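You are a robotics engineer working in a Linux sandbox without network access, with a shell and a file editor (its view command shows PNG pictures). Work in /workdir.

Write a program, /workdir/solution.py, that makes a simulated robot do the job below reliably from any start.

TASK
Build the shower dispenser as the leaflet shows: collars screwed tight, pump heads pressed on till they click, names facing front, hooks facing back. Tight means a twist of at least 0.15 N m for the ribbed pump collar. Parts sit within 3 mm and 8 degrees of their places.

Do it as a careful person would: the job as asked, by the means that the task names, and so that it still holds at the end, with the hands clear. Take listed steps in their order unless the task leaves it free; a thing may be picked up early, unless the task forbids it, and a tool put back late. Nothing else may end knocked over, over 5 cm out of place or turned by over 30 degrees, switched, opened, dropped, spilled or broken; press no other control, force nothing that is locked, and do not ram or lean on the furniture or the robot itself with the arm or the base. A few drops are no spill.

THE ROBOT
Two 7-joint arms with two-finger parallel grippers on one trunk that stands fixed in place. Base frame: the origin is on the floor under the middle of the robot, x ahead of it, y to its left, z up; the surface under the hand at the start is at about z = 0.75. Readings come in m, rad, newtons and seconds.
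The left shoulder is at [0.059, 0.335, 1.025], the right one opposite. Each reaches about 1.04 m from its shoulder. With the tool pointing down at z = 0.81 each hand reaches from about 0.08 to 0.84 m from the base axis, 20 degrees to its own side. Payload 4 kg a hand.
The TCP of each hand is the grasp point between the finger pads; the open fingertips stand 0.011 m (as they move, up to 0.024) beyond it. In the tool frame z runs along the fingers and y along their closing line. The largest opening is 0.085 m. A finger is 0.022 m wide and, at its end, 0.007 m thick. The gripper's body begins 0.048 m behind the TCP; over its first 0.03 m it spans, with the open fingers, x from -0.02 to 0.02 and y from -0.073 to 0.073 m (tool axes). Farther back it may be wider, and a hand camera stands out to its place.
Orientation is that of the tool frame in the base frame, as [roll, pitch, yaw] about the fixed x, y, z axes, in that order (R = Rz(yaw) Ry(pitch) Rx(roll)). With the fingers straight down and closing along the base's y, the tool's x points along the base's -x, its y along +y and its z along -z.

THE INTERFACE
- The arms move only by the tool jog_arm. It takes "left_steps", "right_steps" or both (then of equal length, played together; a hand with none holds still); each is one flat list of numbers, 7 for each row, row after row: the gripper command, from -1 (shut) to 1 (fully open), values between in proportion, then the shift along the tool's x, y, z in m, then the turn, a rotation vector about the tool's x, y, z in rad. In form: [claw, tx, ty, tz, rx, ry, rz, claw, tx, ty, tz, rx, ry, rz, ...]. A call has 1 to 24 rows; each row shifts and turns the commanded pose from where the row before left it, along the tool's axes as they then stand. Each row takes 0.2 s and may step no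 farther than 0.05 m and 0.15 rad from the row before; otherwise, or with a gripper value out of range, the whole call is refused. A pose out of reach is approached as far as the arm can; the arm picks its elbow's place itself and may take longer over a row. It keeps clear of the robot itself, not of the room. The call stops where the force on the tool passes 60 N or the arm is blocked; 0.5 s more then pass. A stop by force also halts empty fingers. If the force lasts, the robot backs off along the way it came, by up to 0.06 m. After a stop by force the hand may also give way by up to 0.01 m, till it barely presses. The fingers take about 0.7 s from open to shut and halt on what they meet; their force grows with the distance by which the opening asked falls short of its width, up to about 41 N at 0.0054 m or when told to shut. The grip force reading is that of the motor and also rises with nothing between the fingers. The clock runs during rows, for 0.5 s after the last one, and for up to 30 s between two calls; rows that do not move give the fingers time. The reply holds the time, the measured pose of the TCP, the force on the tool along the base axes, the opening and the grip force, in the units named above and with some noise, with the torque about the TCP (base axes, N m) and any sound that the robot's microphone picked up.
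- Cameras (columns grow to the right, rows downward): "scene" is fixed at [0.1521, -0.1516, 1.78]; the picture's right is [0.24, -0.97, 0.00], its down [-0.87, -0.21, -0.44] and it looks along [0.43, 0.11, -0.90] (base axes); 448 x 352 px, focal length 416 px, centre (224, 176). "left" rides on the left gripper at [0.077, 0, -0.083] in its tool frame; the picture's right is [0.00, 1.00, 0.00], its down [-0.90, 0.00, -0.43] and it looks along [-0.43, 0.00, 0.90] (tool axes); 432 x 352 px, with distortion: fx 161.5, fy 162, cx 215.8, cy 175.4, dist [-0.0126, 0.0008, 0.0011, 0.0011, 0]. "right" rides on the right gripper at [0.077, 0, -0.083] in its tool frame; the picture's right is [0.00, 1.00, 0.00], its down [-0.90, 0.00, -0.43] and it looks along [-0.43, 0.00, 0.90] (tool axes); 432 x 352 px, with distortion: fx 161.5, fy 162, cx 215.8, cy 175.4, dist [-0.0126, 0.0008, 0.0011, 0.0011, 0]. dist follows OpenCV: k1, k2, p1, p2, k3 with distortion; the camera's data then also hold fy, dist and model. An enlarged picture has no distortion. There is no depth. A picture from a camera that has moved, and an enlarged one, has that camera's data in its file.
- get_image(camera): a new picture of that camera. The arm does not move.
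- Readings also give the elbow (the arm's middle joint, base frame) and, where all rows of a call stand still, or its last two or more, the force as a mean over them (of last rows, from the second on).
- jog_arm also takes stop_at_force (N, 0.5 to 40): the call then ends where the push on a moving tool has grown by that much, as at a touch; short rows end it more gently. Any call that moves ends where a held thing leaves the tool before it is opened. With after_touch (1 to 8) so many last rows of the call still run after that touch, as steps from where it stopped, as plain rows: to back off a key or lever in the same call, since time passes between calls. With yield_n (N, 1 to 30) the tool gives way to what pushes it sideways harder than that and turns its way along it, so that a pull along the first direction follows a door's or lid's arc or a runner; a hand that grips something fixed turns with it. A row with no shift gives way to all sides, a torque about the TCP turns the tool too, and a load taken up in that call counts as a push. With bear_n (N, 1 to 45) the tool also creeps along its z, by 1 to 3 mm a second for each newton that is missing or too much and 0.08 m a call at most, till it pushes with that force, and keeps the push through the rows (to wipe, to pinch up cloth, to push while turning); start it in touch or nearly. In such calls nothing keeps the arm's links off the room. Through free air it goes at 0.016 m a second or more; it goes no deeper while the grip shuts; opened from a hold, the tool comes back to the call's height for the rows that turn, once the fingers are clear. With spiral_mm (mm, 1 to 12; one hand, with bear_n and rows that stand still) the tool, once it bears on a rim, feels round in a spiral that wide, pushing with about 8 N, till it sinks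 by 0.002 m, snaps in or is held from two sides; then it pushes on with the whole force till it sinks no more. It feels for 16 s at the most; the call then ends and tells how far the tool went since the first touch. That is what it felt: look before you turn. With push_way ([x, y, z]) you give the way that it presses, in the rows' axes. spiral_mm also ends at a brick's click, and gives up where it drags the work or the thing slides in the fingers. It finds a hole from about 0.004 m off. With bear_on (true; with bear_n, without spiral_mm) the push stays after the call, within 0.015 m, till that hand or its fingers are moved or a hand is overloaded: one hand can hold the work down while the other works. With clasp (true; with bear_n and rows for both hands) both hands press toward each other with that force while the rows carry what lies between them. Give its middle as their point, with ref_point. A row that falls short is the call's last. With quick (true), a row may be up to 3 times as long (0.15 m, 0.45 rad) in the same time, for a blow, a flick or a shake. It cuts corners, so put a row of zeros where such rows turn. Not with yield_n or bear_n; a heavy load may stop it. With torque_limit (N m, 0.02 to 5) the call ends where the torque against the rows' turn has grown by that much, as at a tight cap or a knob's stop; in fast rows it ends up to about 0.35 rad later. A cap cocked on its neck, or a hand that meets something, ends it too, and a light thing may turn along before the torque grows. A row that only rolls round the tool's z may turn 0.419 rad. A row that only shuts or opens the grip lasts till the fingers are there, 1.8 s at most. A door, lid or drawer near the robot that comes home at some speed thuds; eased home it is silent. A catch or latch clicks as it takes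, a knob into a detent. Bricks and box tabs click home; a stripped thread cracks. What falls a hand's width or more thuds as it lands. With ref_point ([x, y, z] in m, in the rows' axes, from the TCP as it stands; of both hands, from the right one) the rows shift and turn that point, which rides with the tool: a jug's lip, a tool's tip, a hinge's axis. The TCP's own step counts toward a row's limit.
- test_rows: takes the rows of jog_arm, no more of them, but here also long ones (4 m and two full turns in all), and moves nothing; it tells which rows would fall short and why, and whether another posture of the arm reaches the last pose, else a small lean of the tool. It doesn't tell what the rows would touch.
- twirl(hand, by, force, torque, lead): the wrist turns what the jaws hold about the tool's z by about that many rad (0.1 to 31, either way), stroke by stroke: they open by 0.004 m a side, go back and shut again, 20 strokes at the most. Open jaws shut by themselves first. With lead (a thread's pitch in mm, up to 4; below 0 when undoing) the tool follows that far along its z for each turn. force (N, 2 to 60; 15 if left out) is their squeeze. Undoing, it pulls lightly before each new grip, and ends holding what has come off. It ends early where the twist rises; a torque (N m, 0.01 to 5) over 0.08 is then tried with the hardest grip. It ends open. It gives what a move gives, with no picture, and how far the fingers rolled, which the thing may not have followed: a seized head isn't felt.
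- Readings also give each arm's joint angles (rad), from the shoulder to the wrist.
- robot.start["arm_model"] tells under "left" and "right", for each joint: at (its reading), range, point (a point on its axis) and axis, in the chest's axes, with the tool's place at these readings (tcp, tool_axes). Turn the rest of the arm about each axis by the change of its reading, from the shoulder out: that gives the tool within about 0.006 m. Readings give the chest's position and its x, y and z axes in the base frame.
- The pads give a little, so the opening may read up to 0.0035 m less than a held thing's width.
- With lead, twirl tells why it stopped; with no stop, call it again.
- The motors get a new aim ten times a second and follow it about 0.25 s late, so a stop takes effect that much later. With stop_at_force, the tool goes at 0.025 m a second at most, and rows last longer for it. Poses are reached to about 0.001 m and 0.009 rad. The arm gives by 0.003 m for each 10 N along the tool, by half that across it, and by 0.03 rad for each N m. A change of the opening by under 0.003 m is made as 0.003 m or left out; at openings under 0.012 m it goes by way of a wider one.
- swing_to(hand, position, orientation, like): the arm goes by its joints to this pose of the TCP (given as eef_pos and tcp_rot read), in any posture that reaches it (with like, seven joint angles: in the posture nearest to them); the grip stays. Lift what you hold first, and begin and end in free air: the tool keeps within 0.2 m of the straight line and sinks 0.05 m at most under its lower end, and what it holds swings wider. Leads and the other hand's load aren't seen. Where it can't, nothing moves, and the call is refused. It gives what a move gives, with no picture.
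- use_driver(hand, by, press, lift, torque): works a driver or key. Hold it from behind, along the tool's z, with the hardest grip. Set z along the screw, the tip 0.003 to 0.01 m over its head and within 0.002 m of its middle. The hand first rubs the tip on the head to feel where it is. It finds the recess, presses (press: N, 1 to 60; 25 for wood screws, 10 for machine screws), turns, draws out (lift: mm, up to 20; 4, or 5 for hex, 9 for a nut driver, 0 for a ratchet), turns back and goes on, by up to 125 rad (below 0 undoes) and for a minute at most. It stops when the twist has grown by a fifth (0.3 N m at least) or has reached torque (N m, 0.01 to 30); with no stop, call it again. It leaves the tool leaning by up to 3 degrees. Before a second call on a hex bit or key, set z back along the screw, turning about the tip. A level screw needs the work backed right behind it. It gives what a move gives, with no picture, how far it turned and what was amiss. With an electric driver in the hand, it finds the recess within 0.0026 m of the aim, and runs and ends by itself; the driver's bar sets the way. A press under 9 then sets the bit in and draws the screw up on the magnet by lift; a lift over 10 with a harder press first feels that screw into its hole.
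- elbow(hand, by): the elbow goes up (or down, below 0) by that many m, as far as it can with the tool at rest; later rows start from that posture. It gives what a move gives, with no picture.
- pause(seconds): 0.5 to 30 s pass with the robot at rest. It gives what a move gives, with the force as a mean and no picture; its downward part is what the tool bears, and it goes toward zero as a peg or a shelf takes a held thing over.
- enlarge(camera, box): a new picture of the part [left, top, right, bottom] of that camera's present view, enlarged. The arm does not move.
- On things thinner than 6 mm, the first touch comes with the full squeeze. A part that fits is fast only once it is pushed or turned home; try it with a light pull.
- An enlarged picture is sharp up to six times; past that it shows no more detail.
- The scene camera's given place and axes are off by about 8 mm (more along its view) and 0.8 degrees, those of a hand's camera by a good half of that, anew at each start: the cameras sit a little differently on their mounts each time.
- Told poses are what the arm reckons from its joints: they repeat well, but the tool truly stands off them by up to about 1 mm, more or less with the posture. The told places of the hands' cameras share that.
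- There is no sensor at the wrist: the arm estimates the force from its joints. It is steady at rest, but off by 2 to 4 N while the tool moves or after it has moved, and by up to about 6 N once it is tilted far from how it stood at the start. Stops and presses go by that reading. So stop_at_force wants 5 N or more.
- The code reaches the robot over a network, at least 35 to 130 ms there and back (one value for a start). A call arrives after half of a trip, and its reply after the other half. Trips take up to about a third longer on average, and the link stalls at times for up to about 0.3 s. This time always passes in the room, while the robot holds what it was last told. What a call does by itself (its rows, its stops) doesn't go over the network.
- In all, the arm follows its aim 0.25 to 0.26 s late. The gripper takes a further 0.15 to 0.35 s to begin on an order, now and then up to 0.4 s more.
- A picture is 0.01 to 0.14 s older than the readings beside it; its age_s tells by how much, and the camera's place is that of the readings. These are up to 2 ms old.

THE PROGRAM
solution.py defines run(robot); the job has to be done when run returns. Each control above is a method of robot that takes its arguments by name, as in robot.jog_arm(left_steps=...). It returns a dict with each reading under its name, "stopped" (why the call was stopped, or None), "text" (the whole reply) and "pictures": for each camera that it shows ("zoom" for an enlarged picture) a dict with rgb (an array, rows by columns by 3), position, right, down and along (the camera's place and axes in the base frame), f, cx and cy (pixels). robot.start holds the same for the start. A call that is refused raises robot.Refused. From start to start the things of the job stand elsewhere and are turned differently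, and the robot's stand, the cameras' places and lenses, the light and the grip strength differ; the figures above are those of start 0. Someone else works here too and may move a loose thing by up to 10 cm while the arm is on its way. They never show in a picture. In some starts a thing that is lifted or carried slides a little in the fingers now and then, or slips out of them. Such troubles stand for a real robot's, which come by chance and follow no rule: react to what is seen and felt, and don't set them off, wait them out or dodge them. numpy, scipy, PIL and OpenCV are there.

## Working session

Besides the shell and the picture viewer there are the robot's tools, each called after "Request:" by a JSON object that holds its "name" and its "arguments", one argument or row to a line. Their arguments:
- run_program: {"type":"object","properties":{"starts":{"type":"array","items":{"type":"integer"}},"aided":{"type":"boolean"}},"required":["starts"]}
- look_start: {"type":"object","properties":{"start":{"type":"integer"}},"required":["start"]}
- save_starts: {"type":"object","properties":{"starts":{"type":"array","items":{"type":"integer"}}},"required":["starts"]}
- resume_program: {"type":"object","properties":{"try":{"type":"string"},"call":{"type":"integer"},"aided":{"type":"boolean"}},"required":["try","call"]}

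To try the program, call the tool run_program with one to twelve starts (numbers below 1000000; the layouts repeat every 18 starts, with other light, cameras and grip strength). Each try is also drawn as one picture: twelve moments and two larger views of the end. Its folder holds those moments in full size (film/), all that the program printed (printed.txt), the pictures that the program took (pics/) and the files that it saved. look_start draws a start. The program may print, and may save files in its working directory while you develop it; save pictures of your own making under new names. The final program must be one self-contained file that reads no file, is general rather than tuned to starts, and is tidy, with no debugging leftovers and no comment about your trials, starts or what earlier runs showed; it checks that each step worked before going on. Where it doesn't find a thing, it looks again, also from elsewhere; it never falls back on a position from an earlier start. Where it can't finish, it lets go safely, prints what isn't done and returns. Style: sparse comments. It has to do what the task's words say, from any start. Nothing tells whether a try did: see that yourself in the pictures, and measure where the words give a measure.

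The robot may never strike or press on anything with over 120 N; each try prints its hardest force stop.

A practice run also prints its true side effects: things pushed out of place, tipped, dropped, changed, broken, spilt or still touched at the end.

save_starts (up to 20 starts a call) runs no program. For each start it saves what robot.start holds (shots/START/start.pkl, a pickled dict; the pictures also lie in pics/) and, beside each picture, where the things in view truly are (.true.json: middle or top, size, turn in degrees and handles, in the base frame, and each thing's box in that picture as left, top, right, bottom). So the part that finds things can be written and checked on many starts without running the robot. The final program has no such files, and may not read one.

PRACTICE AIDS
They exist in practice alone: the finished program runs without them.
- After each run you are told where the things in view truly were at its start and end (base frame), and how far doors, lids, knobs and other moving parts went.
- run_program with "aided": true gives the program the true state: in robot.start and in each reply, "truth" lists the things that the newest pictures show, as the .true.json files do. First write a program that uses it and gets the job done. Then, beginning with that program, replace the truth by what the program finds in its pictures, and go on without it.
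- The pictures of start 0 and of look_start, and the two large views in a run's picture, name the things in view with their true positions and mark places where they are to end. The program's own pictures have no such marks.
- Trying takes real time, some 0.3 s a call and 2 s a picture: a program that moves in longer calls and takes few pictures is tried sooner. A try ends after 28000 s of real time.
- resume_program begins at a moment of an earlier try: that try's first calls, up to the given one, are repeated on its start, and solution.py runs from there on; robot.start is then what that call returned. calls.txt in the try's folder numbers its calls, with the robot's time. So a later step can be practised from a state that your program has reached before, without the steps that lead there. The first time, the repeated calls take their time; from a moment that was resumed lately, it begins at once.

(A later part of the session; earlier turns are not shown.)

```bash
cd /workdir && ls && wc -l src/*.py && cat dev/build.py
```

```text
__pycache__
dev
log.txt
pics
runs
shots
solution.py
src
src_016
src_017
src_019
src_020
src_022
start0
tmp
  170 src/a_geometry.py
  162 src/b_parts.py
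  371 src/c_vision.py
  192 src/d_hand.py
  748 src/e_job.py
 1643 total
import glob,sys
s=''.join(open(f).read() for f in sorted(glob.glob('/workdir/src/*.py')))
if 'final' not in sys.argv: s+=open('/workdir/dev/tail.py').read()
for f in sys.argv[1:]:
    if f!='final': s+=open(f).read()
compile(s,'s','exec');open('/workdir/solution.py','w').write(s)
```

```bash
cd /workdir && cat src/a_geometry.py src/b_parts.py
```

```text
"""Builds the shower dispenser. Things are found by fitting their edges to hand-camera pictures."""
import functools
import itertools

import cv2
import numpy as np
from scipy.ndimage import uniform_filter
from scipy.optimize import least_squares
from scipy.spatial.distance import cdist
from scipy.spatial.transform import Rotation

MM = 0.001
DEG = np.pi / 180
X, Y, Z = np.eye(3)
DOWN = np.diag([-1.0, 1.0, -1.0])


class Trouble(Exception):
    """The job can't go on."""


class Lost(Trouble):
    """A step went amiss; the part may be looked for and taken again."""


class Slipped(Lost):
    """The held part has left the fingers."""


def turn(vector):
    return cv2.Rodrigues(np.asarray(vector, float))[0]


def turn_vector(matrix):
    return Rotation.from_matrix(matrix).as_rotvec()


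def frame(place=(0, 0, 0), axes=np.eye(3)):
    pose = np.eye(4)
    pose[:3, :3], pose[:3, 3] = axes, place
    return pose


def shifted(pose, by):
    return frame(pose[:3, 3] + by, pose[:3, :3])


def inverse(pose):
    return frame(-pose[:3, :3].T @ pose[:3, 3], pose[:3, :3].T)


def apply(pose, points):
    return np.asarray(points, float) @ pose[:3, :3].T + pose[:3, 3]


def unit(v):
    return v / np.maximum(np.linalg.norm(v, axis=-1, keepdims=True), 1e-12)


def wrap(angle, period=2 * np.pi):
    return (angle + period / 2) % period - period / 2


def angle_between(a, b):
    return np.arccos(np.clip(unit(a) @ unit(b), -1, 1))


def swing(a, b):
    """The shortest turn that takes direction a to direction b."""
    return turn(unit(np.cross(a, b)) * angle_between(a, b))


def heading(axes):
    return np.arctan2(axes[1, 0], axes[0, 0])


def downward(place, yaw=0.0):
    return frame(place, turn(Z * yaw) @ DOWN)


class Shape:
    """Convex solids and the edges they show, given in mm.

    boxes: (x0, x1, y0, y1, z0, z1); cones: (r0, z0, r1, z1); rings: (r, z); frames: (x0, x1, y0, y1, z);
    lines: pairs of points; fillers: boxes that hide things but show no edges of their own.
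    """

    def __init__(self, boxes=(), cones=(), rings=(), frames=(), lines=(), fillers=(), spacing=2.0):
        self.spacing = spacing
        self.cones = np.reshape(cones, (-1, 4)) * MM
        lines = list(lines)
        for x0, x1, y0, y1, z0, z1 in boxes:
            frames = [*frames, (x0, x1, y0, y1, z0), (x0, x1, y0, y1, z1)]
            lines += [((x, y, z0), (x, y, z1)) for x in (x0, x1) for y in (y0, y1)]
        for x0, x1, y0, y1, z in frames:
            lines += [((x, y0, z), (x, y1, z)) for x in (x0, x1)] + [((x0, y, z), (x1, y, z)) for y in (y0, y1)]
        edges = [self.along(np.multiply(a, MM), np.multiply(b, MM)) for a, b in lines]
        for r, z in rings:
            a = np.linspace(0, 2 * np.pi, 4 * max(3, round(1.6 * r / spacing)), endpoint=False)
            edges.append(np.c_[r * MM * np.cos(a), r * MM * np.sin(a), z * MM + 0 * a, -np.sin(a), np.cos(a), 0 * a])
        self.edges = np.vstack(edges) if edges else np.zeros((0, 6))

        self.solids = []
        for box in np.reshape([*boxes, *fillers], (-1, 6)) * MM:
            self.solids.append((np.vstack([-np.eye(3), np.eye(3)]), np.r_[-box[::2], box[1::2]]))
        a = np.linspace(0, 2 * np.pi, 16, endpoint=False)
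        for r0, z0, r1, z1 in self.cones:
            sides = unit(np.c_[np.cos(a), np.sin(a), 0 * a + (r0 - r1) / (z1 - z0)])
            reach = 0.98 * r0 * np.hypot(*sides[0, :2]) + sides[:, 2] * z0
            self.solids.append((np.vstack([sides, -Z, Z]), np.r_[reach, -z0, z1]))

        self.cloud = np.vstack([self.edges[:, :3]] + [self.outline(d)[:, :3] for d in (X, Y)])
        if len(self.cloud):
            self.middle = (self.cloud.min(0) + self.cloud.max(0)) / 2
            self.radius = np.linalg.norm(self.cloud - self.middle, axis=1).max()

    def along(self, a, b):
        length = np.linalg.norm(b - a)
        n = max(1, round(length / (self.spacing * MM)))
        return np.c_[a + np.outer((np.arange(n) + 0.5) / n, b - a), np.tile((b - a) / length, (n, 1))]

    def outline(self, eye):
        edges = [np.zeros((0, 6))]
        distance, bearing = np.hypot(*eye[:2]) + 1e-9, np.arctan2(eye[1], eye[0])
        for r0, z0, r1, z1 in self.cones:
            cosine = (r0 + (r1 - r0) * (eye[2] - z0) / (z1 - z0)) / distance
            if abs(cosine) < 1:
                for a in bearing + np.arccos(cosine) * np.array([-1, 1]):
                    out = np.array([np.cos(a), np.sin(a), 0])
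                    edges.append(self.along(r0 * out + z0 * Z, r1 * out + z1 * Z))
        return np.vstack(edges)

    def hides(self, points, eye, margin=-0.15 * MM):
        hidden = np.zeros(len(points), bool)
        for normals, offsets in self.solids:
            room = offsets + margin - points @ normals.T
            rate = (eye - points) @ normals.T
            at = room / np.where(abs(rate) < 1e-12, 1e-12, rate)
            enter = np.where(rate <= -1e-12, at, 0).max(1).clip(0)
            hidden |= enter < np.where(rate > -1e-12, at, 1).min(1).clip(None, 1)
        return hidden

    def gap(self, points):
        """About how far each point is outside the shape."""
        return np.min([(points @ normals.T - offsets).max(1) for normals, offsets in self.solids], axis=0)

    def seen_from(self, eye):
        edges = np.vstack([self.edges, self.outline(eye)])
        return edges[~self.hides(edges[:, :3], eye)]


def finger_reach(opening):
    return np.interp(opening / MM, [0, 15, 30, 50, 70, 85], [24, 24.5, 23.6, 21, 16.1, 11]) * MM


def gripper_boxes(opening):
    inner, tip = opening / MM / 2, finger_reach(opening) / MM
    half = [(-11, 11, inner, inner + 7, tip - 38, tip), (-8, 8, inner + 7, inner + 14, tip - 38, tip - 7),
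            (-14, 14, inner + 2, inner + 24, tip - 52, tip - 36),
            (-20, 20, inner + 4, max(inner + 31, 58), -80, tip - 48)]
    mirrored = [(x0, x1, -y1, -y0, z0, z1) for x0, x1, y0, y1, z0, z1 in half]
    return half + mirrored + [(-20, 20, -40, 40, -98, -48)]


@functools.lru_cache(maxsize=32)
def gripper(opening, sweep=0):
    """The hand with its camera and wrist, and the room that they sweep on a way in of so many mm."""
    behind = [(-56, -20, -20, 20, -120, -83), (38, 101, -17, 17, -128, -81), (35, 78, -50, 50, -172, -138),
              (-38, 38, -38, 38, -320, -96)]
    return Shape(boxes=np.subtract(gripper_boxes(opening) + behind, (0, 0, 0, 0, sweep, 0)), spacing=8)


# The base has its origin in the middle of its top, with x to the back; every part has its origin at its foot.
PITCH = 68
BASE = Shape(
    fillers=[(-30, 30, -128, 128, -34, 0), (-54, -30, -102, 102, -34, -14)],
    frames=[(-30, 30, -128, 128, 0)]
    + [(-23.8, 23.8, y - 23.8, y + 23.8, 0) for y in (-PITCH, 0, PITCH)]
    + [(-49.6, -44.4, y - 20.6, y + 20.6, -14) for y in (-PITCH, 0, PITCH)]
    + [(13.5, 18.5, y - 7.5, y + 7.5, 0) for y in (-113, 113)],
    lines=[((-54, -102, -14), (-54, 102, -14))] + [((-54, y, -14), (-32, y, -14)) for y in (-102, 102)],
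    spacing=4)
PLATE = Shape(boxes=[(-1.7, 1.7, -19.9, 19.9, 0.5, 35.7)])
BOTTLE = Shape(
    fillers=[(-22.2, 22.2, -22.2, 22.2, 2, 61), (-18, 18, -18, 18, 61, 67)],
    cones=[(12.2, 73, 12.2, 85)], rings=[(11.4, 85.9), (8.8, 85.9)],
    lines=[((x, y, 3), (x, y, 60)) for x in (-22.4, 22.4) for y in (-22.4, 22.4)]
    + [line for s in (-22.9, 22.9) for z in (1.5, 64)
       for line in (((s, -20, z), (s, 20, z)), ((-20, s, z), (20, s, z)))],
    spacing=2.5)
SEAL = Shape(cones=[(8, 0, 8, 7.2), (11.85, 7.2, 11.85, 10)],
             rings=[(11.85, 10), (6.15, 10), (11.85, 7.2), (7.2, 0), (6, 0)], spacing=1.2)
PUMP = Shape(
    cones=[(2.6, 0, 2.6, 39), (2.6, 39, 5.7, 45), (5.7, 45, 5.7, 72), (12, 72, 12, 74), (7, 74, 7, 90),
           (3.5, 90, 3.5, 104)],
    rings=[(2.3, 0), (12, 72), (12, 74), (6.8, 90), (2.7, 104.2)], spacing=1.5)
COLLAR = Shape(cones=[(16.1, 0, 16.1, 17.5)], rings=[(16.3, 0), (13.2, 0), (16, 17.5), (7.55, 17.5)], spacing=1.5)
HEAD = Shape(cones=[(10.3, 0, 10.3, 10.5), (10.3, 10.5, 12.4, 15), (12.4, 15, 12.4, 19)],
             boxes=[(-37.2, -12, -4.05, 4.05, 11.7, 17.6)], rings=[(10.3, 0), (4.9, 0), (12.4, 19), (12.4, 15)],
             spacing=1.5)
HOOK = Shape(
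    fillers=[(-2, 2, -7, 7, 0, 108), (-2, 26, -7, 7, 105, 108), (23, 26, -7, 7, 84, 108)],
    frames=[(-2, 26, -7, 7, 108), (-2, 2, -7, 7, 0), (23, 26, -7, 7, 84)],
    lines=[line for y in (-7, 7) for line in (
        ((-2, y, 0), (-2, y, 108)), ((2, y, 0), (2, y, 105)), ((2, y, 105), (23, y, 105)),
        ((23, y, 84), (23, y, 105)), ((26, y, 84), (26, y, 108)))])

PADS = Shape(lines=[((11, y, -13.2), (11, y, 12)) for y in (-5.8, 5.8)] + [((11, -5, -13.2), (11, 5, -13.2))], spacing=1)
SHEET = Shape(fillers=[(0, 8, -218, 218, 0, 305)], lines=[((0, -218, z), (0, 218, z)) for z in range(0, 306, 30)],
              spacing=10)
SHEET_IN_BASE = frame([0.186, 0, -0.044], turn(Y * 24 * DEG))

COLOURS = {"orange": (5, 45, 0.5), "green": (85, 165, 0.3), "blue": (190, 245, 0.35)}  # hues, least saturation
BASE_HEIGHT = 34 * MM
MAT_THICKNESS = 10 * MM


QUARTER, HALF, WHOLE = np.pi / 2, np.pi, 2 * np.pi


class Rest:
    """A way for a part to stand or lie: its origin's height over the mat, its attitude, the holder it stands in."""

    def __init__(self, height, axes=np.eye(3), period=WHOLE, play=0.15, holder=None):
        self.height, self.axes, self.period, self.play = height * MM, axes, period, play * DEG
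        self.hidden = holder[2] * MM if holder else -0.05
        self.holder = holder and Shape(boxes=[(-holder[0], holder[0], -holder[1], holder[1], 0, holder[2])])

    def beside_mat(self):
        return Rest((self.height - MAT_THICKNESS) / MM, self.axes, self.period, self.play / DEG)


class Grasp:
    """The tool's pose on a part: fingertips at x and z (mm), slanted from the part's axis and twisted about it."""

    def __init__(self, width, x, z, twist, slant=0, flip=0, centre=0):
        self.width, self.slant = width * MM, slant
        tips = frame([centre * MM, 0, 0], turn(Z * twist * DEG)) @ frame([x * MM, 0, z * MM], turn(Y * slant * DEG))
        self.pose = tips @ downward(finger_reach(self.width) * Z, flip * DEG)


def slanted(width, twists, *places, centre=0):
    """A grasp from below serves to lay the part on its side, where the camera has to be on top."""
    return [Grasp(width, x, z, twist, slant, flip, centre)
            for slant, x, z in places for twist in twists for flip in ((0,) if 90 < slant < 180 else (0, 180))]


class Kind:
    """In mm: seat is the place in the base, entry how far the part goes in, inside how near its seat it is past
    every rim, hidden how much is then out of sight. Tipped are rests that it may fall into but isn't put down in."""

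    def __init__(self, name, shape, period, seat, entry, inside, hidden, grasps, stored=None, standing=None, lying=(),
                 upturned=None, tipped=()):
        self.name, self.shape, self.period, self.grasps = name, shape, period, grasps
        self.seat, self.entry, self.inside, self.hidden = np.multiply(seat, MM), entry * MM, inside * MM, hidden * MM
        self.stored, self.standing, self.lying, self.upturned, self.tipped = stored, standing, lying, upturned, tipped
        self.top = shape.cloud[:, 2].max()

    def rests(self, anyhow):
        """The way that the part is laid out, or every way that it may have come to rest."""
        if not anyhow:
            return [self.stored or self.standing]
        loose = [rest for rest in (self.standing, *self.lying, self.upturned, *self.tipped) if rest]
        return [rest for rest in (self.stored, *loose, *(rest.beside_mat() for rest in loose)) if rest]

    def leanings(self):
        """Rough rests for a part that is propped up by something."""
        attitudes = [turn(Y * tilt * DEG) @ turn(Z * roll) for tilt in range(18, 163, 18)
                     for roll in np.arange(0, self.period or 0.1, 45 * DEG)]
        return [Rest(-(self.shape.cloud @ axes[2]).min() / MM, axes) for axes in attitudes]


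ROUND, SQUARE = range(0, 360, 15), (0, 90, 180, 270)
PLATES = Kind("name plate", PLATE, WHOLE, (-47, 0, -28), 14, 7, 15,
              [Grasp(40, 0, 21, twist) for twist in (0, 180)] + slanted(40, (0, 180), (40, 6.5, 22), (90, -2, 20)),
              stored=Rest(2, period=HALF, play=1, holder=(7, 25, 17)),
              lying=[Rest(1.7, turn(Y * side * QUARTER), HALF) for side in (1, -1)],
              tipped=[Rest(-0.5, period=HALF), Rest(19.9, turn(X * QUARTER), HALF)])
BOTTLES = Kind("bottle", BOTTLE, QUARTER, (0, 0, -26), 26, 13, 27,
               [Grasp(46, 0, 40, twist) for twist in SQUARE] + slanted(46, SQUARE, (40, -8.8, 25.5), (90, -16.5, 34)),
               standing=Rest(0, period=QUARTER, play=1), lying=[Rest(23, turn(Y * QUARTER), play=2)])
SEALS = Kind("neck seal", SEAL, 0, (0, 0, 53), 7, 5.2, 7,
             [Grasp(23.5, 0, 3.3, twist) for twist in ROUND] + slanted(16, ROUND[::2], (135, -6.8, -2))
             + slanted(23.5, ROUND[::2], (40, -4, 8.5), (80, -7.5, 10), (180, 0, 9)),
             stored=Rest(10, period=0, holder=(7, 7, 10)), standing=Rest(0, period=0),
             lying=[Rest(7.3, turn(Y * 68 * DEG), play=2), Rest(10, turn(Y * 80 * DEG), play=5)],
             upturned=Rest(10, turn(X * HALF), 0))
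PUMPS = Kind("pump", PUMP, 0, (0, 0, -9), 72, 40, 71,
             [Grasp(14, 0, 74.9, twist) for twist in ROUND] + slanted(14, (180,), (40, -2.5, 84), (90, -7, 87)),
             stored=Rest(2, period=0, play=0.5, holder=(7, 7, 73)), lying=[Rest(2.6, turn(Y * 82.7 * DEG), play=0.5)])
COLLARS = Kind("collar", COLLAR, 0, (0, 0, 50), 45, 14, -1,
               [Grasp(31.2, 0, 3, twist) for twist in ROUND]
               + slanted(31.2, ROUND[::2], (40, -5, 8.5), (90, -8, 8.8), (140, -5, 9), (180, 0, 14.5)),
               standing=Rest(0, period=0), lying=[Rest(16.2, turn(Y * QUARTER))],
               upturned=Rest(17.5, turn(X * HALF), 0))
HEADS = Kind("pump head", HEAD, WHOLE, (0, 0, 86), 11, 8.8, -1,
             [Grasp(24.7, 0, 4, side + twist) for side in (0, 180) for twist in (-30, -15, 0, 15, 30)]
             + slanted(24.7, (-30, 0, 30, 150, 180, 210), (40, -3, 9)) + slanted(20.6, (-79, 79), (135, -5.5, 2.2))
             + slanted(49.6, (-79, 79), (40, -1.3, 10), (80, -6.6, 15), centre=-12.6)
             + slanted(24.7, (-30, 0, 30), (180, 0, 17)),
             standing=Rest(0), lying=[Rest(10.2, swing(unit([0.19, side, 0.2]), Z), play=2) for side in (0.96, -0.96)],
             upturned=Rest(19, turn(X * HALF), play=1), tipped=[Rest(4.2, turn(Y * -24 * DEG), play=1)])
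HOOKS = Kind("hook", HOOK, WHOLE, (16, 0, -26), 26, 13, 27,
             [Grasp(28, 0, 94, 270, 10, flip, centre=12) for flip in (0, 180)]
             + slanted(28, (90, 270), (40, 3.5, 94), (90, -4.5, 94), centre=12)
             + slanted(14, (0,), (40, 8.5, 96), (90, 4, 99)) + slanted(14, (180,), (35, -12, 96), (80, -16, 99)),
             stored=Rest(1, turn(Y * 3 * DEG), play=1.5, holder=(7, 12, 22)),
             lying=[Rest(7, turn(X * QUARTER)), Rest(7, turn(X * -QUARTER)), Rest(2, turn(Y * -QUARTER)),
                    Rest(1.9, turn(Y * 74 * DEG))])
# The part that each one goes on, and the height on that part above which it is in sight.
GOES_ON = {SEALS: (BOTTLES, 72 * MM), PUMPS: (SEALS, 7 * MM), COLLARS: (PUMPS, 71 * MM), HEADS: (PUMPS, 78 * MM)}


class Part:
    def __init__(self, kind, pose, rest, quality, colour=None):
        self.kind, self.pose, self.rest, self.quality, self.colour = kind, pose, rest, quality, colour
        self.column = self.in_base = None

    def __str__(self):
        return f"{self.colour} {self.kind.name}" if self.colour else self.kind.name

    @property
    def seated(self):
        return self.in_base is not None

    @property
    def middle(self):
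        return apply(self.pose, self.kind.shape.middle)

    @property
    def cloud(self):
        return apply(self.pose, self.kind.shape.cloud)
```

```bash
cd /workdir && cat src/c_vision.py
```

```text
class View:
    """An undistorted picture. mount is the camera's error (shift, turn), shared with its hand."""

    def __init__(self, picture, mount, tool, opening):
        self.rgb = picture["rgb"]
        self.smooth = cv2.GaussianBlur(self.rgb.astype(np.float32), (0, 0), 0.9)
        self.f, self.centre = picture["f"], np.array([picture["cx"], picture["cy"]]) - 0.5
        u, _, v = np.linalg.svd(np.c_[picture["right"], picture["down"], picture["along"]])
        self.told = frame(picture["position"], u @ v)
        self.mount, self.tool = mount, tool
        self.fingers = Shape(fillers=gripper_boxes(opening))
        gx, gy = (cv2.Sobel(self.smooth, cv2.CV_32F, *d) / 8 for d in ((1, 0), (0, 1)))
        doubled = np.dstack([(gx * gx - gy * gy).mean(2), 2 * (gx * gy).mean(2)])
        power = np.linalg.norm(doubled, axis=2, keepdims=True)
        self.faint = max(1.5, 2.5 * np.sqrt(np.percentile(power, 40)))
        self.directions = doubled / (power + self.faint ** 2)
        self.fields = {}
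        self.busy = cv2.blur(np.linalg.norm(self.directions, axis=2), (9, 9))
        greys = self.smooth[np.ptp(self.smooth, axis=2) < 0.25 * self.smooth.max(2)]
        cast = unit(np.median(greys, axis=0) + 1) * 3 ** 0.5 if len(greys) > 2000 else 1
        self.hue, self.saturation, self.value = cv2.split(
            cv2.cvtColor(np.float32(self.smooth / cast / 255), cv2.COLOR_RGB2HSV))
        self.tinted = {colour: self.tint(colour, COLOURS[colour][2]) for colour in COLOURS}

    def tint(self, colour, saturation):
        low, high, _ = COLOURS[colour]
        return np.float32((self.hue > low) & (self.hue < high) & (self.saturation > saturation) & (self.value > 0.08))

    def filled(self, colour, point):
        """Where the colour shows, with holes up to a bottle neck's width near the point filled in."""
        size = int(0.022 / self.pixel_size(point)) | 1
        return cv2.morphologyEx(self.tinted[colour], cv2.MORPH_CLOSE, np.ones((size, size)))

    def edge_field(self, reach):
        """For eight ways that an edge may run: how clearly one passes within so many pixels."""
        if reach not in self.fields:
            angles = np.arange(8) * np.pi / 4
            field = np.float32([self.directions @ (np.cos(a), np.sin(a)) for a in angles]).clip(0) ** 2
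            disc = cv2.getStructuringElement(cv2.MORPH_ELLIPSE, (2 * reach + 1,) * 2)
            field = np.array([cv2.dilate(layer, disc) for layer in field])
            field -= 0.6 * np.array([cv2.blur(layer, (4 * reach + 7,) * 2) for layer in field])
            field[:, [0, -1]] = field[:, :, [0, -1]] = np.nan
            self.fields[reach] = field
        return self.fields[reach]

    @property
    def camera(self):
        return self.told @ frame(self.mount[:3], turn(self.mount[3:]))

    def project(self, points):
        local = apply(inverse(self.camera), points)
        return local[..., :2] / np.maximum(local[..., 2:], 1e-3) * self.f + self.centre

    def on_level(self, pixels, height):
        camera = self.camera
        rays = np.c_[(np.reshape(pixels, (-1, 2)) - self.centre) / self.f, np.ones(np.size(pixels) // 2)]
        rays = rays @ camera[:3, :3].T
        return camera[:3, 3] + rays * ((height - camera[2, 3]) / np.minimum(rays[:, 2], -1e-3))[:, None]

    def shows(self, points, margin=0.3 * MM):
        pixels = self.project(points)
        inside = ((pixels > 2) & (pixels < np.array(self.rgb.shape[1::-1]) - 3)).all(-1)
        to_tool = inverse(self.tool)
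        return inside & ~self.fingers.hides(apply(to_tool, points), apply(to_tool, self.camera[:3, 3]), margin)

    def pixel_size(self, point):
        return max(apply(inverse(self.camera), point)[2], 0.02) / self.f

    def read(self, image, points):
        return sample(image, self.project(points)[None])[0]

    def edges_of(self, shape, pose, floor=-np.inf, others=(), anywhere=False):
        """The shape's edge points in sight (in its own frame) and the picture's normals there."""
        eye = self.camera[:3, 3]
        edges = shape.seen_from(apply(inverse(pose), eye))
        points = apply(pose, edges[:, :3])
        keep = points[:, 2] > floor
        if not anywhere:
            keep &= self.shows(points)
        for other, at in others:
            keep &= ~other.hides(apply(inverse(at), points), apply(inverse(at), eye), -0.5 * MM)
        tangents = self.project(points + MM * edges[:, 3:] @ pose[:3, :3].T) - self.project(points)
        keep &= np.linalg.norm(tangents, axis=1) > 0.15 * MM / self.pixel_size(pose[:3, 3])
        return edges[keep, :3], unit(tangents[keep, ::-1] * [1, -1])

    def nearest_edges(self, pixels, normals, reach):
        """How far along each normal the likeliest edge lies, and how clear it is (0 to 1)."""
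        steps = np.arange(-np.ceil(reach) - 1, np.ceil(reach) + 1.1, 0.5)
        line = pixels[:, None] + steps[:, None] * normals[:, None]
        aside = 1.5 * (normals[:, ::-1] * [1, -1])[:, None]
        left, middle, right = (sample(self.smooth, line + k * aside) for k in (-1, 0, 1))
        mean = (left + middle + right) / 3
        across = np.sqrt(((mean[:, 2:] - mean[:, :-2]) ** 2).mean(2))
        lengthwise = np.sqrt(((right - left)[:, 1:-1] ** 2).mean(2)) / 3
        a, b, c = across[:, :-2], across[:, 1:-1], across[:, 2:]
        clear = b ** 2 / (b ** 2 + self.faint ** 2 + (2.5 * lengthwise[:, 1:-1]) ** 2) * ((b >= a) & (b > c))
        steps = steps[2:-2]
        best = np.argmax(clear * b ** 0.3 * np.exp(-(steps / reach) ** 2), axis=1)
        a, b, c, clear = (v[np.arange(len(best)), best] for v in (a, b, c, clear))
        return steps[best] + 0.25 * np.clip((a - c) / np.minimum(a - 2 * b + c, -1e-6), -2, 2), clear


def sample(image, pixels):
    pixels = np.clip(pixels, -10, 2000).astype(np.float32)
    return cv2.remap(image, pixels[..., 0], pixels[..., 1], cv2.INTER_LINEAR, borderMode=cv2.BORDER_REPLICATE)


def both_ways(normals):
    """Weights for the edges that run mainly one way and for those across them: one long line is no match."""
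    return (normals @ np.linalg.eigh(normals.T @ normals)[1]) ** 2


def balanced(total, count):
    count = count + 1e-9
    return np.prod((total.clip(0) / count) ** (0.2 + 0.6 * count / count.sum(-1, keepdims=True)), axis=-1)


def support(shape, pose, views, floor=-np.inf, others=()):
    """The share of the shape's edges that the pictures bear out; less if little of it is in sight."""
    total, count, possible = np.zeros(2), np.zeros(2), 0
    for view in views:
        points, normals = view.edges_of(shape, pose, floor, others)
        possible = max(possible, len(view.edges_of(shape, pose, floor, anywhere=True)[0]))
        if len(points):
            slack = max(0.9, 0.4 * MM / view.pixel_size(pose[:3, 3]))
            offsets, clear = view.nearest_edges(view.project(apply(pose, points)), normals, 1.5 * slack)
            weights = both_ways(normals)
            total += (clear * np.exp(-0.5 * (offsets / slack) ** 2)) @ weights
            count += weights.sum(0)
    return float(balanced(total, count) * min(1, count.sum() / (0.45 * possible + 1)))


def fit(shape, pose, views, spread, axes=np.eye(3), reach=2.5 * MM, floor=-np.inf, others=(), mount_spread=None,
        pivot=None):
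    """Moves the pose onto the pictures' edges. spread: how far it may be off along and about the given axes.

    With mount_spread the camera's mount is corrected as well.
    """
    pivot = apply(pose, shape.middle) if pivot is None else pivot
    spread = np.r_[spread, [] if mount_spread is None else mount_spread] + 1e-7
    start, state, first_mount = pose, np.zeros(len(spread)), views[0].mount.copy()
    for window in np.r_[np.geomspace(reach, 0.6 * MM, 7), 0.5 * MM, 0.5 * MM]:
        rows, errors = [np.diag(1 / spread)], [-state / spread]
        for view in views:
            points, normals = view.edges_of(shape, pose, floor, others)
            if len(points) < 5:
                continue
            points, camera, size = apply(pose, points), view.camera, view.pixel_size(pivot)
            span = max(1.5, window / size)
            offsets, clear = view.nearest_edges(view.project(points), normals, span)
            local = apply(inverse(camera), points)
            slope = np.c_[normals, -(normals * local[:, :2]).sum(1) / local[:, 2]] * view.f / local[:, 2:]
            world = slope @ camera[:3, :3].T
            columns = [world @ axes, np.cross(points - pivot - axes @ state[:3], world) @ axes]
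            if mount_spread is not None:
                columns += [-slope, -np.cross(local, slope)]
            weight = np.sqrt(clear / (1 + (2.5 * offsets / span) ** 2)) / max(0.7, 0.6 * span)
            rows.append(np.hstack(columns) * weight[:, None])
            errors.append(offsets * weight)
        state += np.linalg.lstsq(np.vstack(rows) * spread, np.concatenate(errors), rcond=None)[0] * spread
        pose = frame(pivot + axes @ state[:3], turn(axes @ state[3:6])) @ shifted(start, -pivot)
        if mount_spread is not None:
            views[0].mount[:] = first_mount + state[6:]
    return pose


def match(shape, poses, shifts, views, slack, floor=-np.inf, others=(), points_used=70):
    """Rough scores for every pose moved by every shift, from how the pictures' edges run."""
    total, count = np.zeros((2, len(poses), len(shifts), 2))
    for view in views:
        centre = apply(poses[0], shape.middle)
        if not view.shows(centre + shifts, -3 * MM).any():
            continue
        field = view.edge_field(int(np.clip(round(slack / view.pixel_size(centre) - 0.3), 0, 6)))
        to_camera = inverse(view.camera)
        moves = (shifts @ to_camera[:3, :3].T).astype(np.float32)
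        for i, pose in enumerate(poses):
            points, normals = view.edges_of(shape, pose, floor, others, anywhere=True)
            if len(points) < 5:
                continue
            chosen = np.linspace(0, len(points) - 1, min(points_used, len(points))).astype(int)
            ways = np.round(np.arctan2(normals[chosen, 1], normals[chosen, 0]) * 8 / np.pi).astype(int) % 8
            local = apply(to_camera @ pose, points[chosen]).astype(np.float32) + moves[:, None]
            columns, rows = (np.clip(local[..., k] / local[..., 2] * view.f + (view.centre[k] + 0.5), 0,
                                     field.shape[2 - k] - 1).astype(np.int32) for k in (0, 1))
            seen, weights = field[ways, rows, columns], both_ways(normals[chosen]) / len(chosen)
            total[i] += np.nan_to_num(seen) @ weights
            count[i] += np.isfinite(seen) @ weights
    return balanced(total, count) * (1 - 0.6 * np.exp(-count.sum(2)))


def colour_share(shape, pose, colour, views, floor=-np.inf, others=()):
    """The share of the shape that shows the colour, where no other bottle is in line with it."""
    points = apply(pose, shape.middle + 0.7 * (shape.cloud - shape.middle))
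    points, seen = points[points[:, 2] > floor + 2 * MM], []
    for view in views:
        eye, keep = view.camera[:3, 3], view.shows(points)
        for other, at in others:
            if other is BOTTLE:
                keep &= ~other.hides(apply(inverse(at), 2 * points - eye), apply(inverse(at), eye), 2 * MM)
        seen += list(view.read(view.tinted[colour], points)[keep])
    return np.mean(seen) if len(seen) > 0.2 * len(points) else 0.0


def candidates(shape, rest, level, views, low, high, colour=None, grid=2.5 * MM, yaws=None, tile=0.09):
    """(score, pose) of the best match in each patch where the shape's middle may lie between low and high."""
    if yaws is None:
        spread = np.linalg.norm(((shape.cloud - shape.middle) @ rest.axes.T)[:, :2], axis=1).max()
        yaws = np.linspace(0, rest.period, max(1, round(rest.period * spread / (1.7 * grid))), endpoint=False)
    in_sight = shape.cloud[(shape.cloud @ rest.axes.T)[:, 2] + rest.height > rest.hidden]
    middle = (in_sight.min(0) + in_sight.max(0)) / 2
    height = level + rest.height + (rest.axes @ middle)[2]
    steps = np.arange(-tile / 2, tile / 2, grid)
    all_shifts = np.array([(a, b, 0) for a in steps for b in steps])
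    found = []
    for x, y in itertools.product(*(np.arange(a, b, tile) + tile / 2 for a, b in zip(low, high))):
        places = all_shifts + (x, y, height)
        likely, sighted = np.zeros(len(places)), np.zeros(len(places))
        for view in views:
            size = max(3, int(2 * shape.radius / view.pixel_size(places[0])))
            hint = view.filled(colour, places[0]) if colour else cv2.dilate(view.busy, np.ones((size // 2 + 1,) * 2))
            sighted += view.shows(places)
            likely += view.shows(places) * view.read(hint, places)
        shifts = all_shifts[(likely > (0.45 if colour else 0.3) * sighted) & (places[:, :2] <= high).all(1)]
        if not len(shifts):
            continue
        turns = [turn(Z * yaw) @ rest.axes for yaw in yaws]
        poses = [frame((x, y, height) - axes @ middle, axes) for axes in turns]
        scores = match(shape, poses, shifts, views, grid / 2, level + rest.hidden)
        for _ in range(3):
            i, k = np.unravel_index(scores.argmax(), scores.shape)
            if scores[i, k] > 0.08:
                found.append((scores[i, k], shifted(poses[i], shifts[k])))
            scores[:, np.linalg.norm(shifts - shifts[k], axis=1) < 4 * grid] = 0
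    return sorted(found, key=lambda c: -c[0])


def refined(kind, rest, level, pose, views, colour=None, reach=3 * MM, others=()):
    """The part fitted near the pose, as it rests."""
    floor = level + rest.hidden
    spread = [4 * MM, 4 * MM, 0.3 * MM + 0.03 * rest.play, rest.play, rest.play, 0.15 if rest.period else 0]
    others = [(shape, at) for shape, at in others if shape.gap(apply(inverse(at), pose[None, :3, 3])) < 0.15]
    pose = fit(kind.shape, pose, views, spread, reach=reach, floor=floor, others=others)
    quality = support(kind.shape, pose, views, floor, others)
    cloud = apply(pose, kind.shape.cloud)
    cloud = cloud[cloud[:, 2] > floor + 3 * MM]
    gaps = [shape.gap(apply(inverse(at), cloud)) for shape, at in others]
    if any((gap < MM).mean() > 0.45 or (gap < -1.5 * MM).mean() > 0.1 for gap in gaps):
        quality = 0
    if len(views) > 1 and sum(view.shows(apply(pose, kind.shape.middle[None]))[0] for view in views) < 2:
        quality *= 0.75
    if colour:
        quality *= min(1, colour_share(kind.shape, pose, colour, views, floor, others) / 0.7)
    return Part(kind, pose, rest, quality, colour)


def askew(kind, level, pose, views, colour, others):
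    """The part fitted near the pose, leaning on something or propped up by it."""
    pose = fit(kind.shape, pose, views, [6 * MM] * 3 + [0.15] * 3, reach=6 * MM)
    rest = Rest((pose[2, 3] - level) / MM, pose[:3, :3], play=3)
    part = refined(kind, rest, level, pose, views, colour, 3 * MM, others)
    part.quality -= 0.03 if -MAT_THICKNESS - 3 * MM < part.cloud[:, 2].min() - level < 0.08 else 1
    return part


def coloured_bodies(colour, level, views, low, high, step=6 * MM):
    """The middles of bottle-sized spaces that show the colour from every side."""
    spans = [np.arange(a, b, step) for a, b in zip((*low, level - 0.01), (*high, level + 0.13))]
    grid = np.stack(np.meshgrid(*spans, indexing="ij"), -1)
    points, (hits, seen) = grid.reshape(-1, 3), np.zeros((2, grid[..., 0].size))
    for view in views:
        shown = view.shows(points)
        mask = view.filled(colour, view.on_level(view.centre, level + 0.06)[0])
        seen += shown
        hits += shown * sample(mask, view.project(grid).reshape(len(grid), -1, 2)).ravel()
    full = uniform_filter(np.float32((hits > 0.7 * seen) & (seen > 1)).reshape(grid.shape[:3]), 9, mode="constant")
    middles, full = [], full.ravel()
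    while full.max() > 0.4 and len(middles) < 2:
        near = np.linalg.norm(points - points[full.argmax()], axis=1) < 0.07
        middles.append(points[near & (full > 0.85 * full.max())].mean(0))
        full[near] = 0
    return middles


def askew_bottles(colour, level, views, low, high, others):
    """Bottles in any attitude and at any height."""
    attitudes = [turn(Z * bearing) @ turn(Y * tilt) @ turn(Z * (roll - bearing))
                 for tilt in np.arange(0, 106, 15) * DEG for roll in np.arange(0, 90, 18) * DEG
                 for bearing in np.linspace(0, WHOLE, max(1, round(22 * np.sin(tilt))), endpoint=False)]
    across, upward = np.arange(-10, 11, 4) * MM, np.arange(-21, 15, 7) * MM
    shifts, parts = np.array(list(itertools.product(across, across, upward))), []
    for middle in coloured_bodies(colour, level, views, low, high):
        near = sorted(views, key=lambda v: -v.shows(middle + 2 * shifts).mean() / v.pixel_size(middle))[:4]
        poses = [frame(middle - axes @ BOTTLE.middle, axes) for axes in attitudes]
        scores = match(BOTTLE, poses, shifts, near, 2.5 * MM)
        for i in np.argsort(-scores.max(1))[:16]:
            parts.append(askew(BOTTLES, level, shifted(poses[i], shifts[scores[i].argmax()]), views, colour, others))
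    return parts


def leaning(kind, level, views, low, high, colour, others):
    """Parts that are propped up by something."""
    guesses = [guess for rest in kind.leanings()
               for guess in candidates(kind.shape, rest, level, views, low, high, colour, 4 * MM, tile=0.14)[:4]]
    guesses.sort(key=lambda guess: -guess[0])
    return [askew(kind, level, pose, views, colour, others) for _, pose in guesses[:40]]


def spot(kind, level, views, low, high, colour=None, others=(), anyhow=False, tries=20):
    """Possible parts of a kind in the pictures, the best first and no two in one place."""
    grid, parts = 3.5 * MM if kind is BOTTLES else 2.5 * MM, []
    rests = kind.rests(anyhow or kind is BOTTLES)
    for rest in rests:
        guesses = candidates(kind.shape, rest, level, views, low, high, colour, grid)[:tries // min(3, len(rests))]
        parts += [refined(kind, rest, level, pose, views, colour, 1.3 * grid, others) for _, pose in guesses]
    if kind is BOTTLES and not any(part.quality > 0.57 for part in parts):
        parts += askew_bottles(colour, level, views, low, high, others)
    elif anyhow:
        likely = sorted((p for p in parts if not p.rest.holder), key=lambda p: -p.quality)[:10]
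        parts += [askew(kind, level, p.pose, views, colour, others) for p in likely]
        if not any(part.quality > 0.54 for part in parts) and (high - low).max() < 0.3:
            parts += leaning(kind, level, views, low, high, colour, others)
    distinct = []
    for part in sorted(parts, key=lambda p: -p.quality):
        if all(np.linalg.norm(part.middle - other.middle) > kind.shape.radius for other in distinct):
            distinct.append(part)
    return distinct


def held_pose(kind, hold, view):
    """The held part's pose in the tool frame, and its quality. It may have slid, swung or rolled between the pads."""
    shape, axes = kind.shape, view.tool[:3, :3]
    pivot = apply(view.tool, 16 * MM * Z)

    def guesses(axis, angles, shifts, count=3):
        poses = [frame(pivot, turn(axis * a * DEG)) @ shifted(start, -pivot) for a in angles]
        scores = match(shape, poses, shifts, [view], 0.4 * MM, points_used=150)
        best = np.unravel_index(np.argsort(-scores, None)[:count], scores.shape)
        return [shifted(poses[i], shifts[k]) for i, k in zip(*best)]

    def best_of(poses, aside=0.3 * MM, along=MM, swinging=0.002):
        spread = [aside, MM, along, 0.1 * shape.radius, swinging, 0.004]
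        poses = [fit(shape, pose, [view], spread, axes, 1.2 * MM, pivot=pivot) for pose in poses]
        return max(((support(shape, pose, [view]), pose) for pose in poses), key=lambda entry: entry[0])

    start, steps = view.tool @ hold, np.arange(-2, 2.1, 0.5)
    rolls = steps if kind in (PUMPS, HOOKS) else [0]
    quality, pose = best_of([start] + guesses(axes[:, 0], rolls, np.outer(steps, MM * axes[:, 1])), along=0.3 * MM)
    down = np.outer(np.arange(-3, 14), -MM * Z)
    twists = range(-20, 21) if kind is HEADS else [0]
    for other, margin in ((best_of(guesses(axes[:, 2], twists, down)), 0.08),
                          (best_of(guesses(axes[:, 1], range(-16, 17), down), swinging=0.02), 0.15)):
        if other[0] > max(0.42, quality + margin):
            quality, pose = other
    if quality < 0.5:
        anywhere = np.vstack([down + axes[:, 0] * x * MM for x in range(-7, 8)])
        other = best_of(guesses(axes[:, 1], range(-24, 25), anywhere, 12), MM, MM, 0.02)
        if other[0] > max(0.42, quality + 0.08):
            quality, pose = other
    return inverse(view.tool) @ pose, quality


def lettering(pose, view):
    """The face of a name plate that is in view (-1 or 1 along its x), and the height of the white letters on it."""
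    side = np.sign(apply(inverse(pose), view.camera[:3, 3])[0])
    spots = np.array(list(itertools.product([2 * side], np.arange(-14, 14, 0.4), np.arange(4, 32, 0.4)))) * MM
    saturation, white = (view.read(image, apply(pose, spots)) for image in (view.saturation, view.smooth.min(2)))
    letters = (saturation < 0.55 * np.median(saturation)) | (white > 1.4 * np.median(white) + 10)
    return side, np.median(spots[letters, 2]) if letters.mean() > 0.04 else None
```

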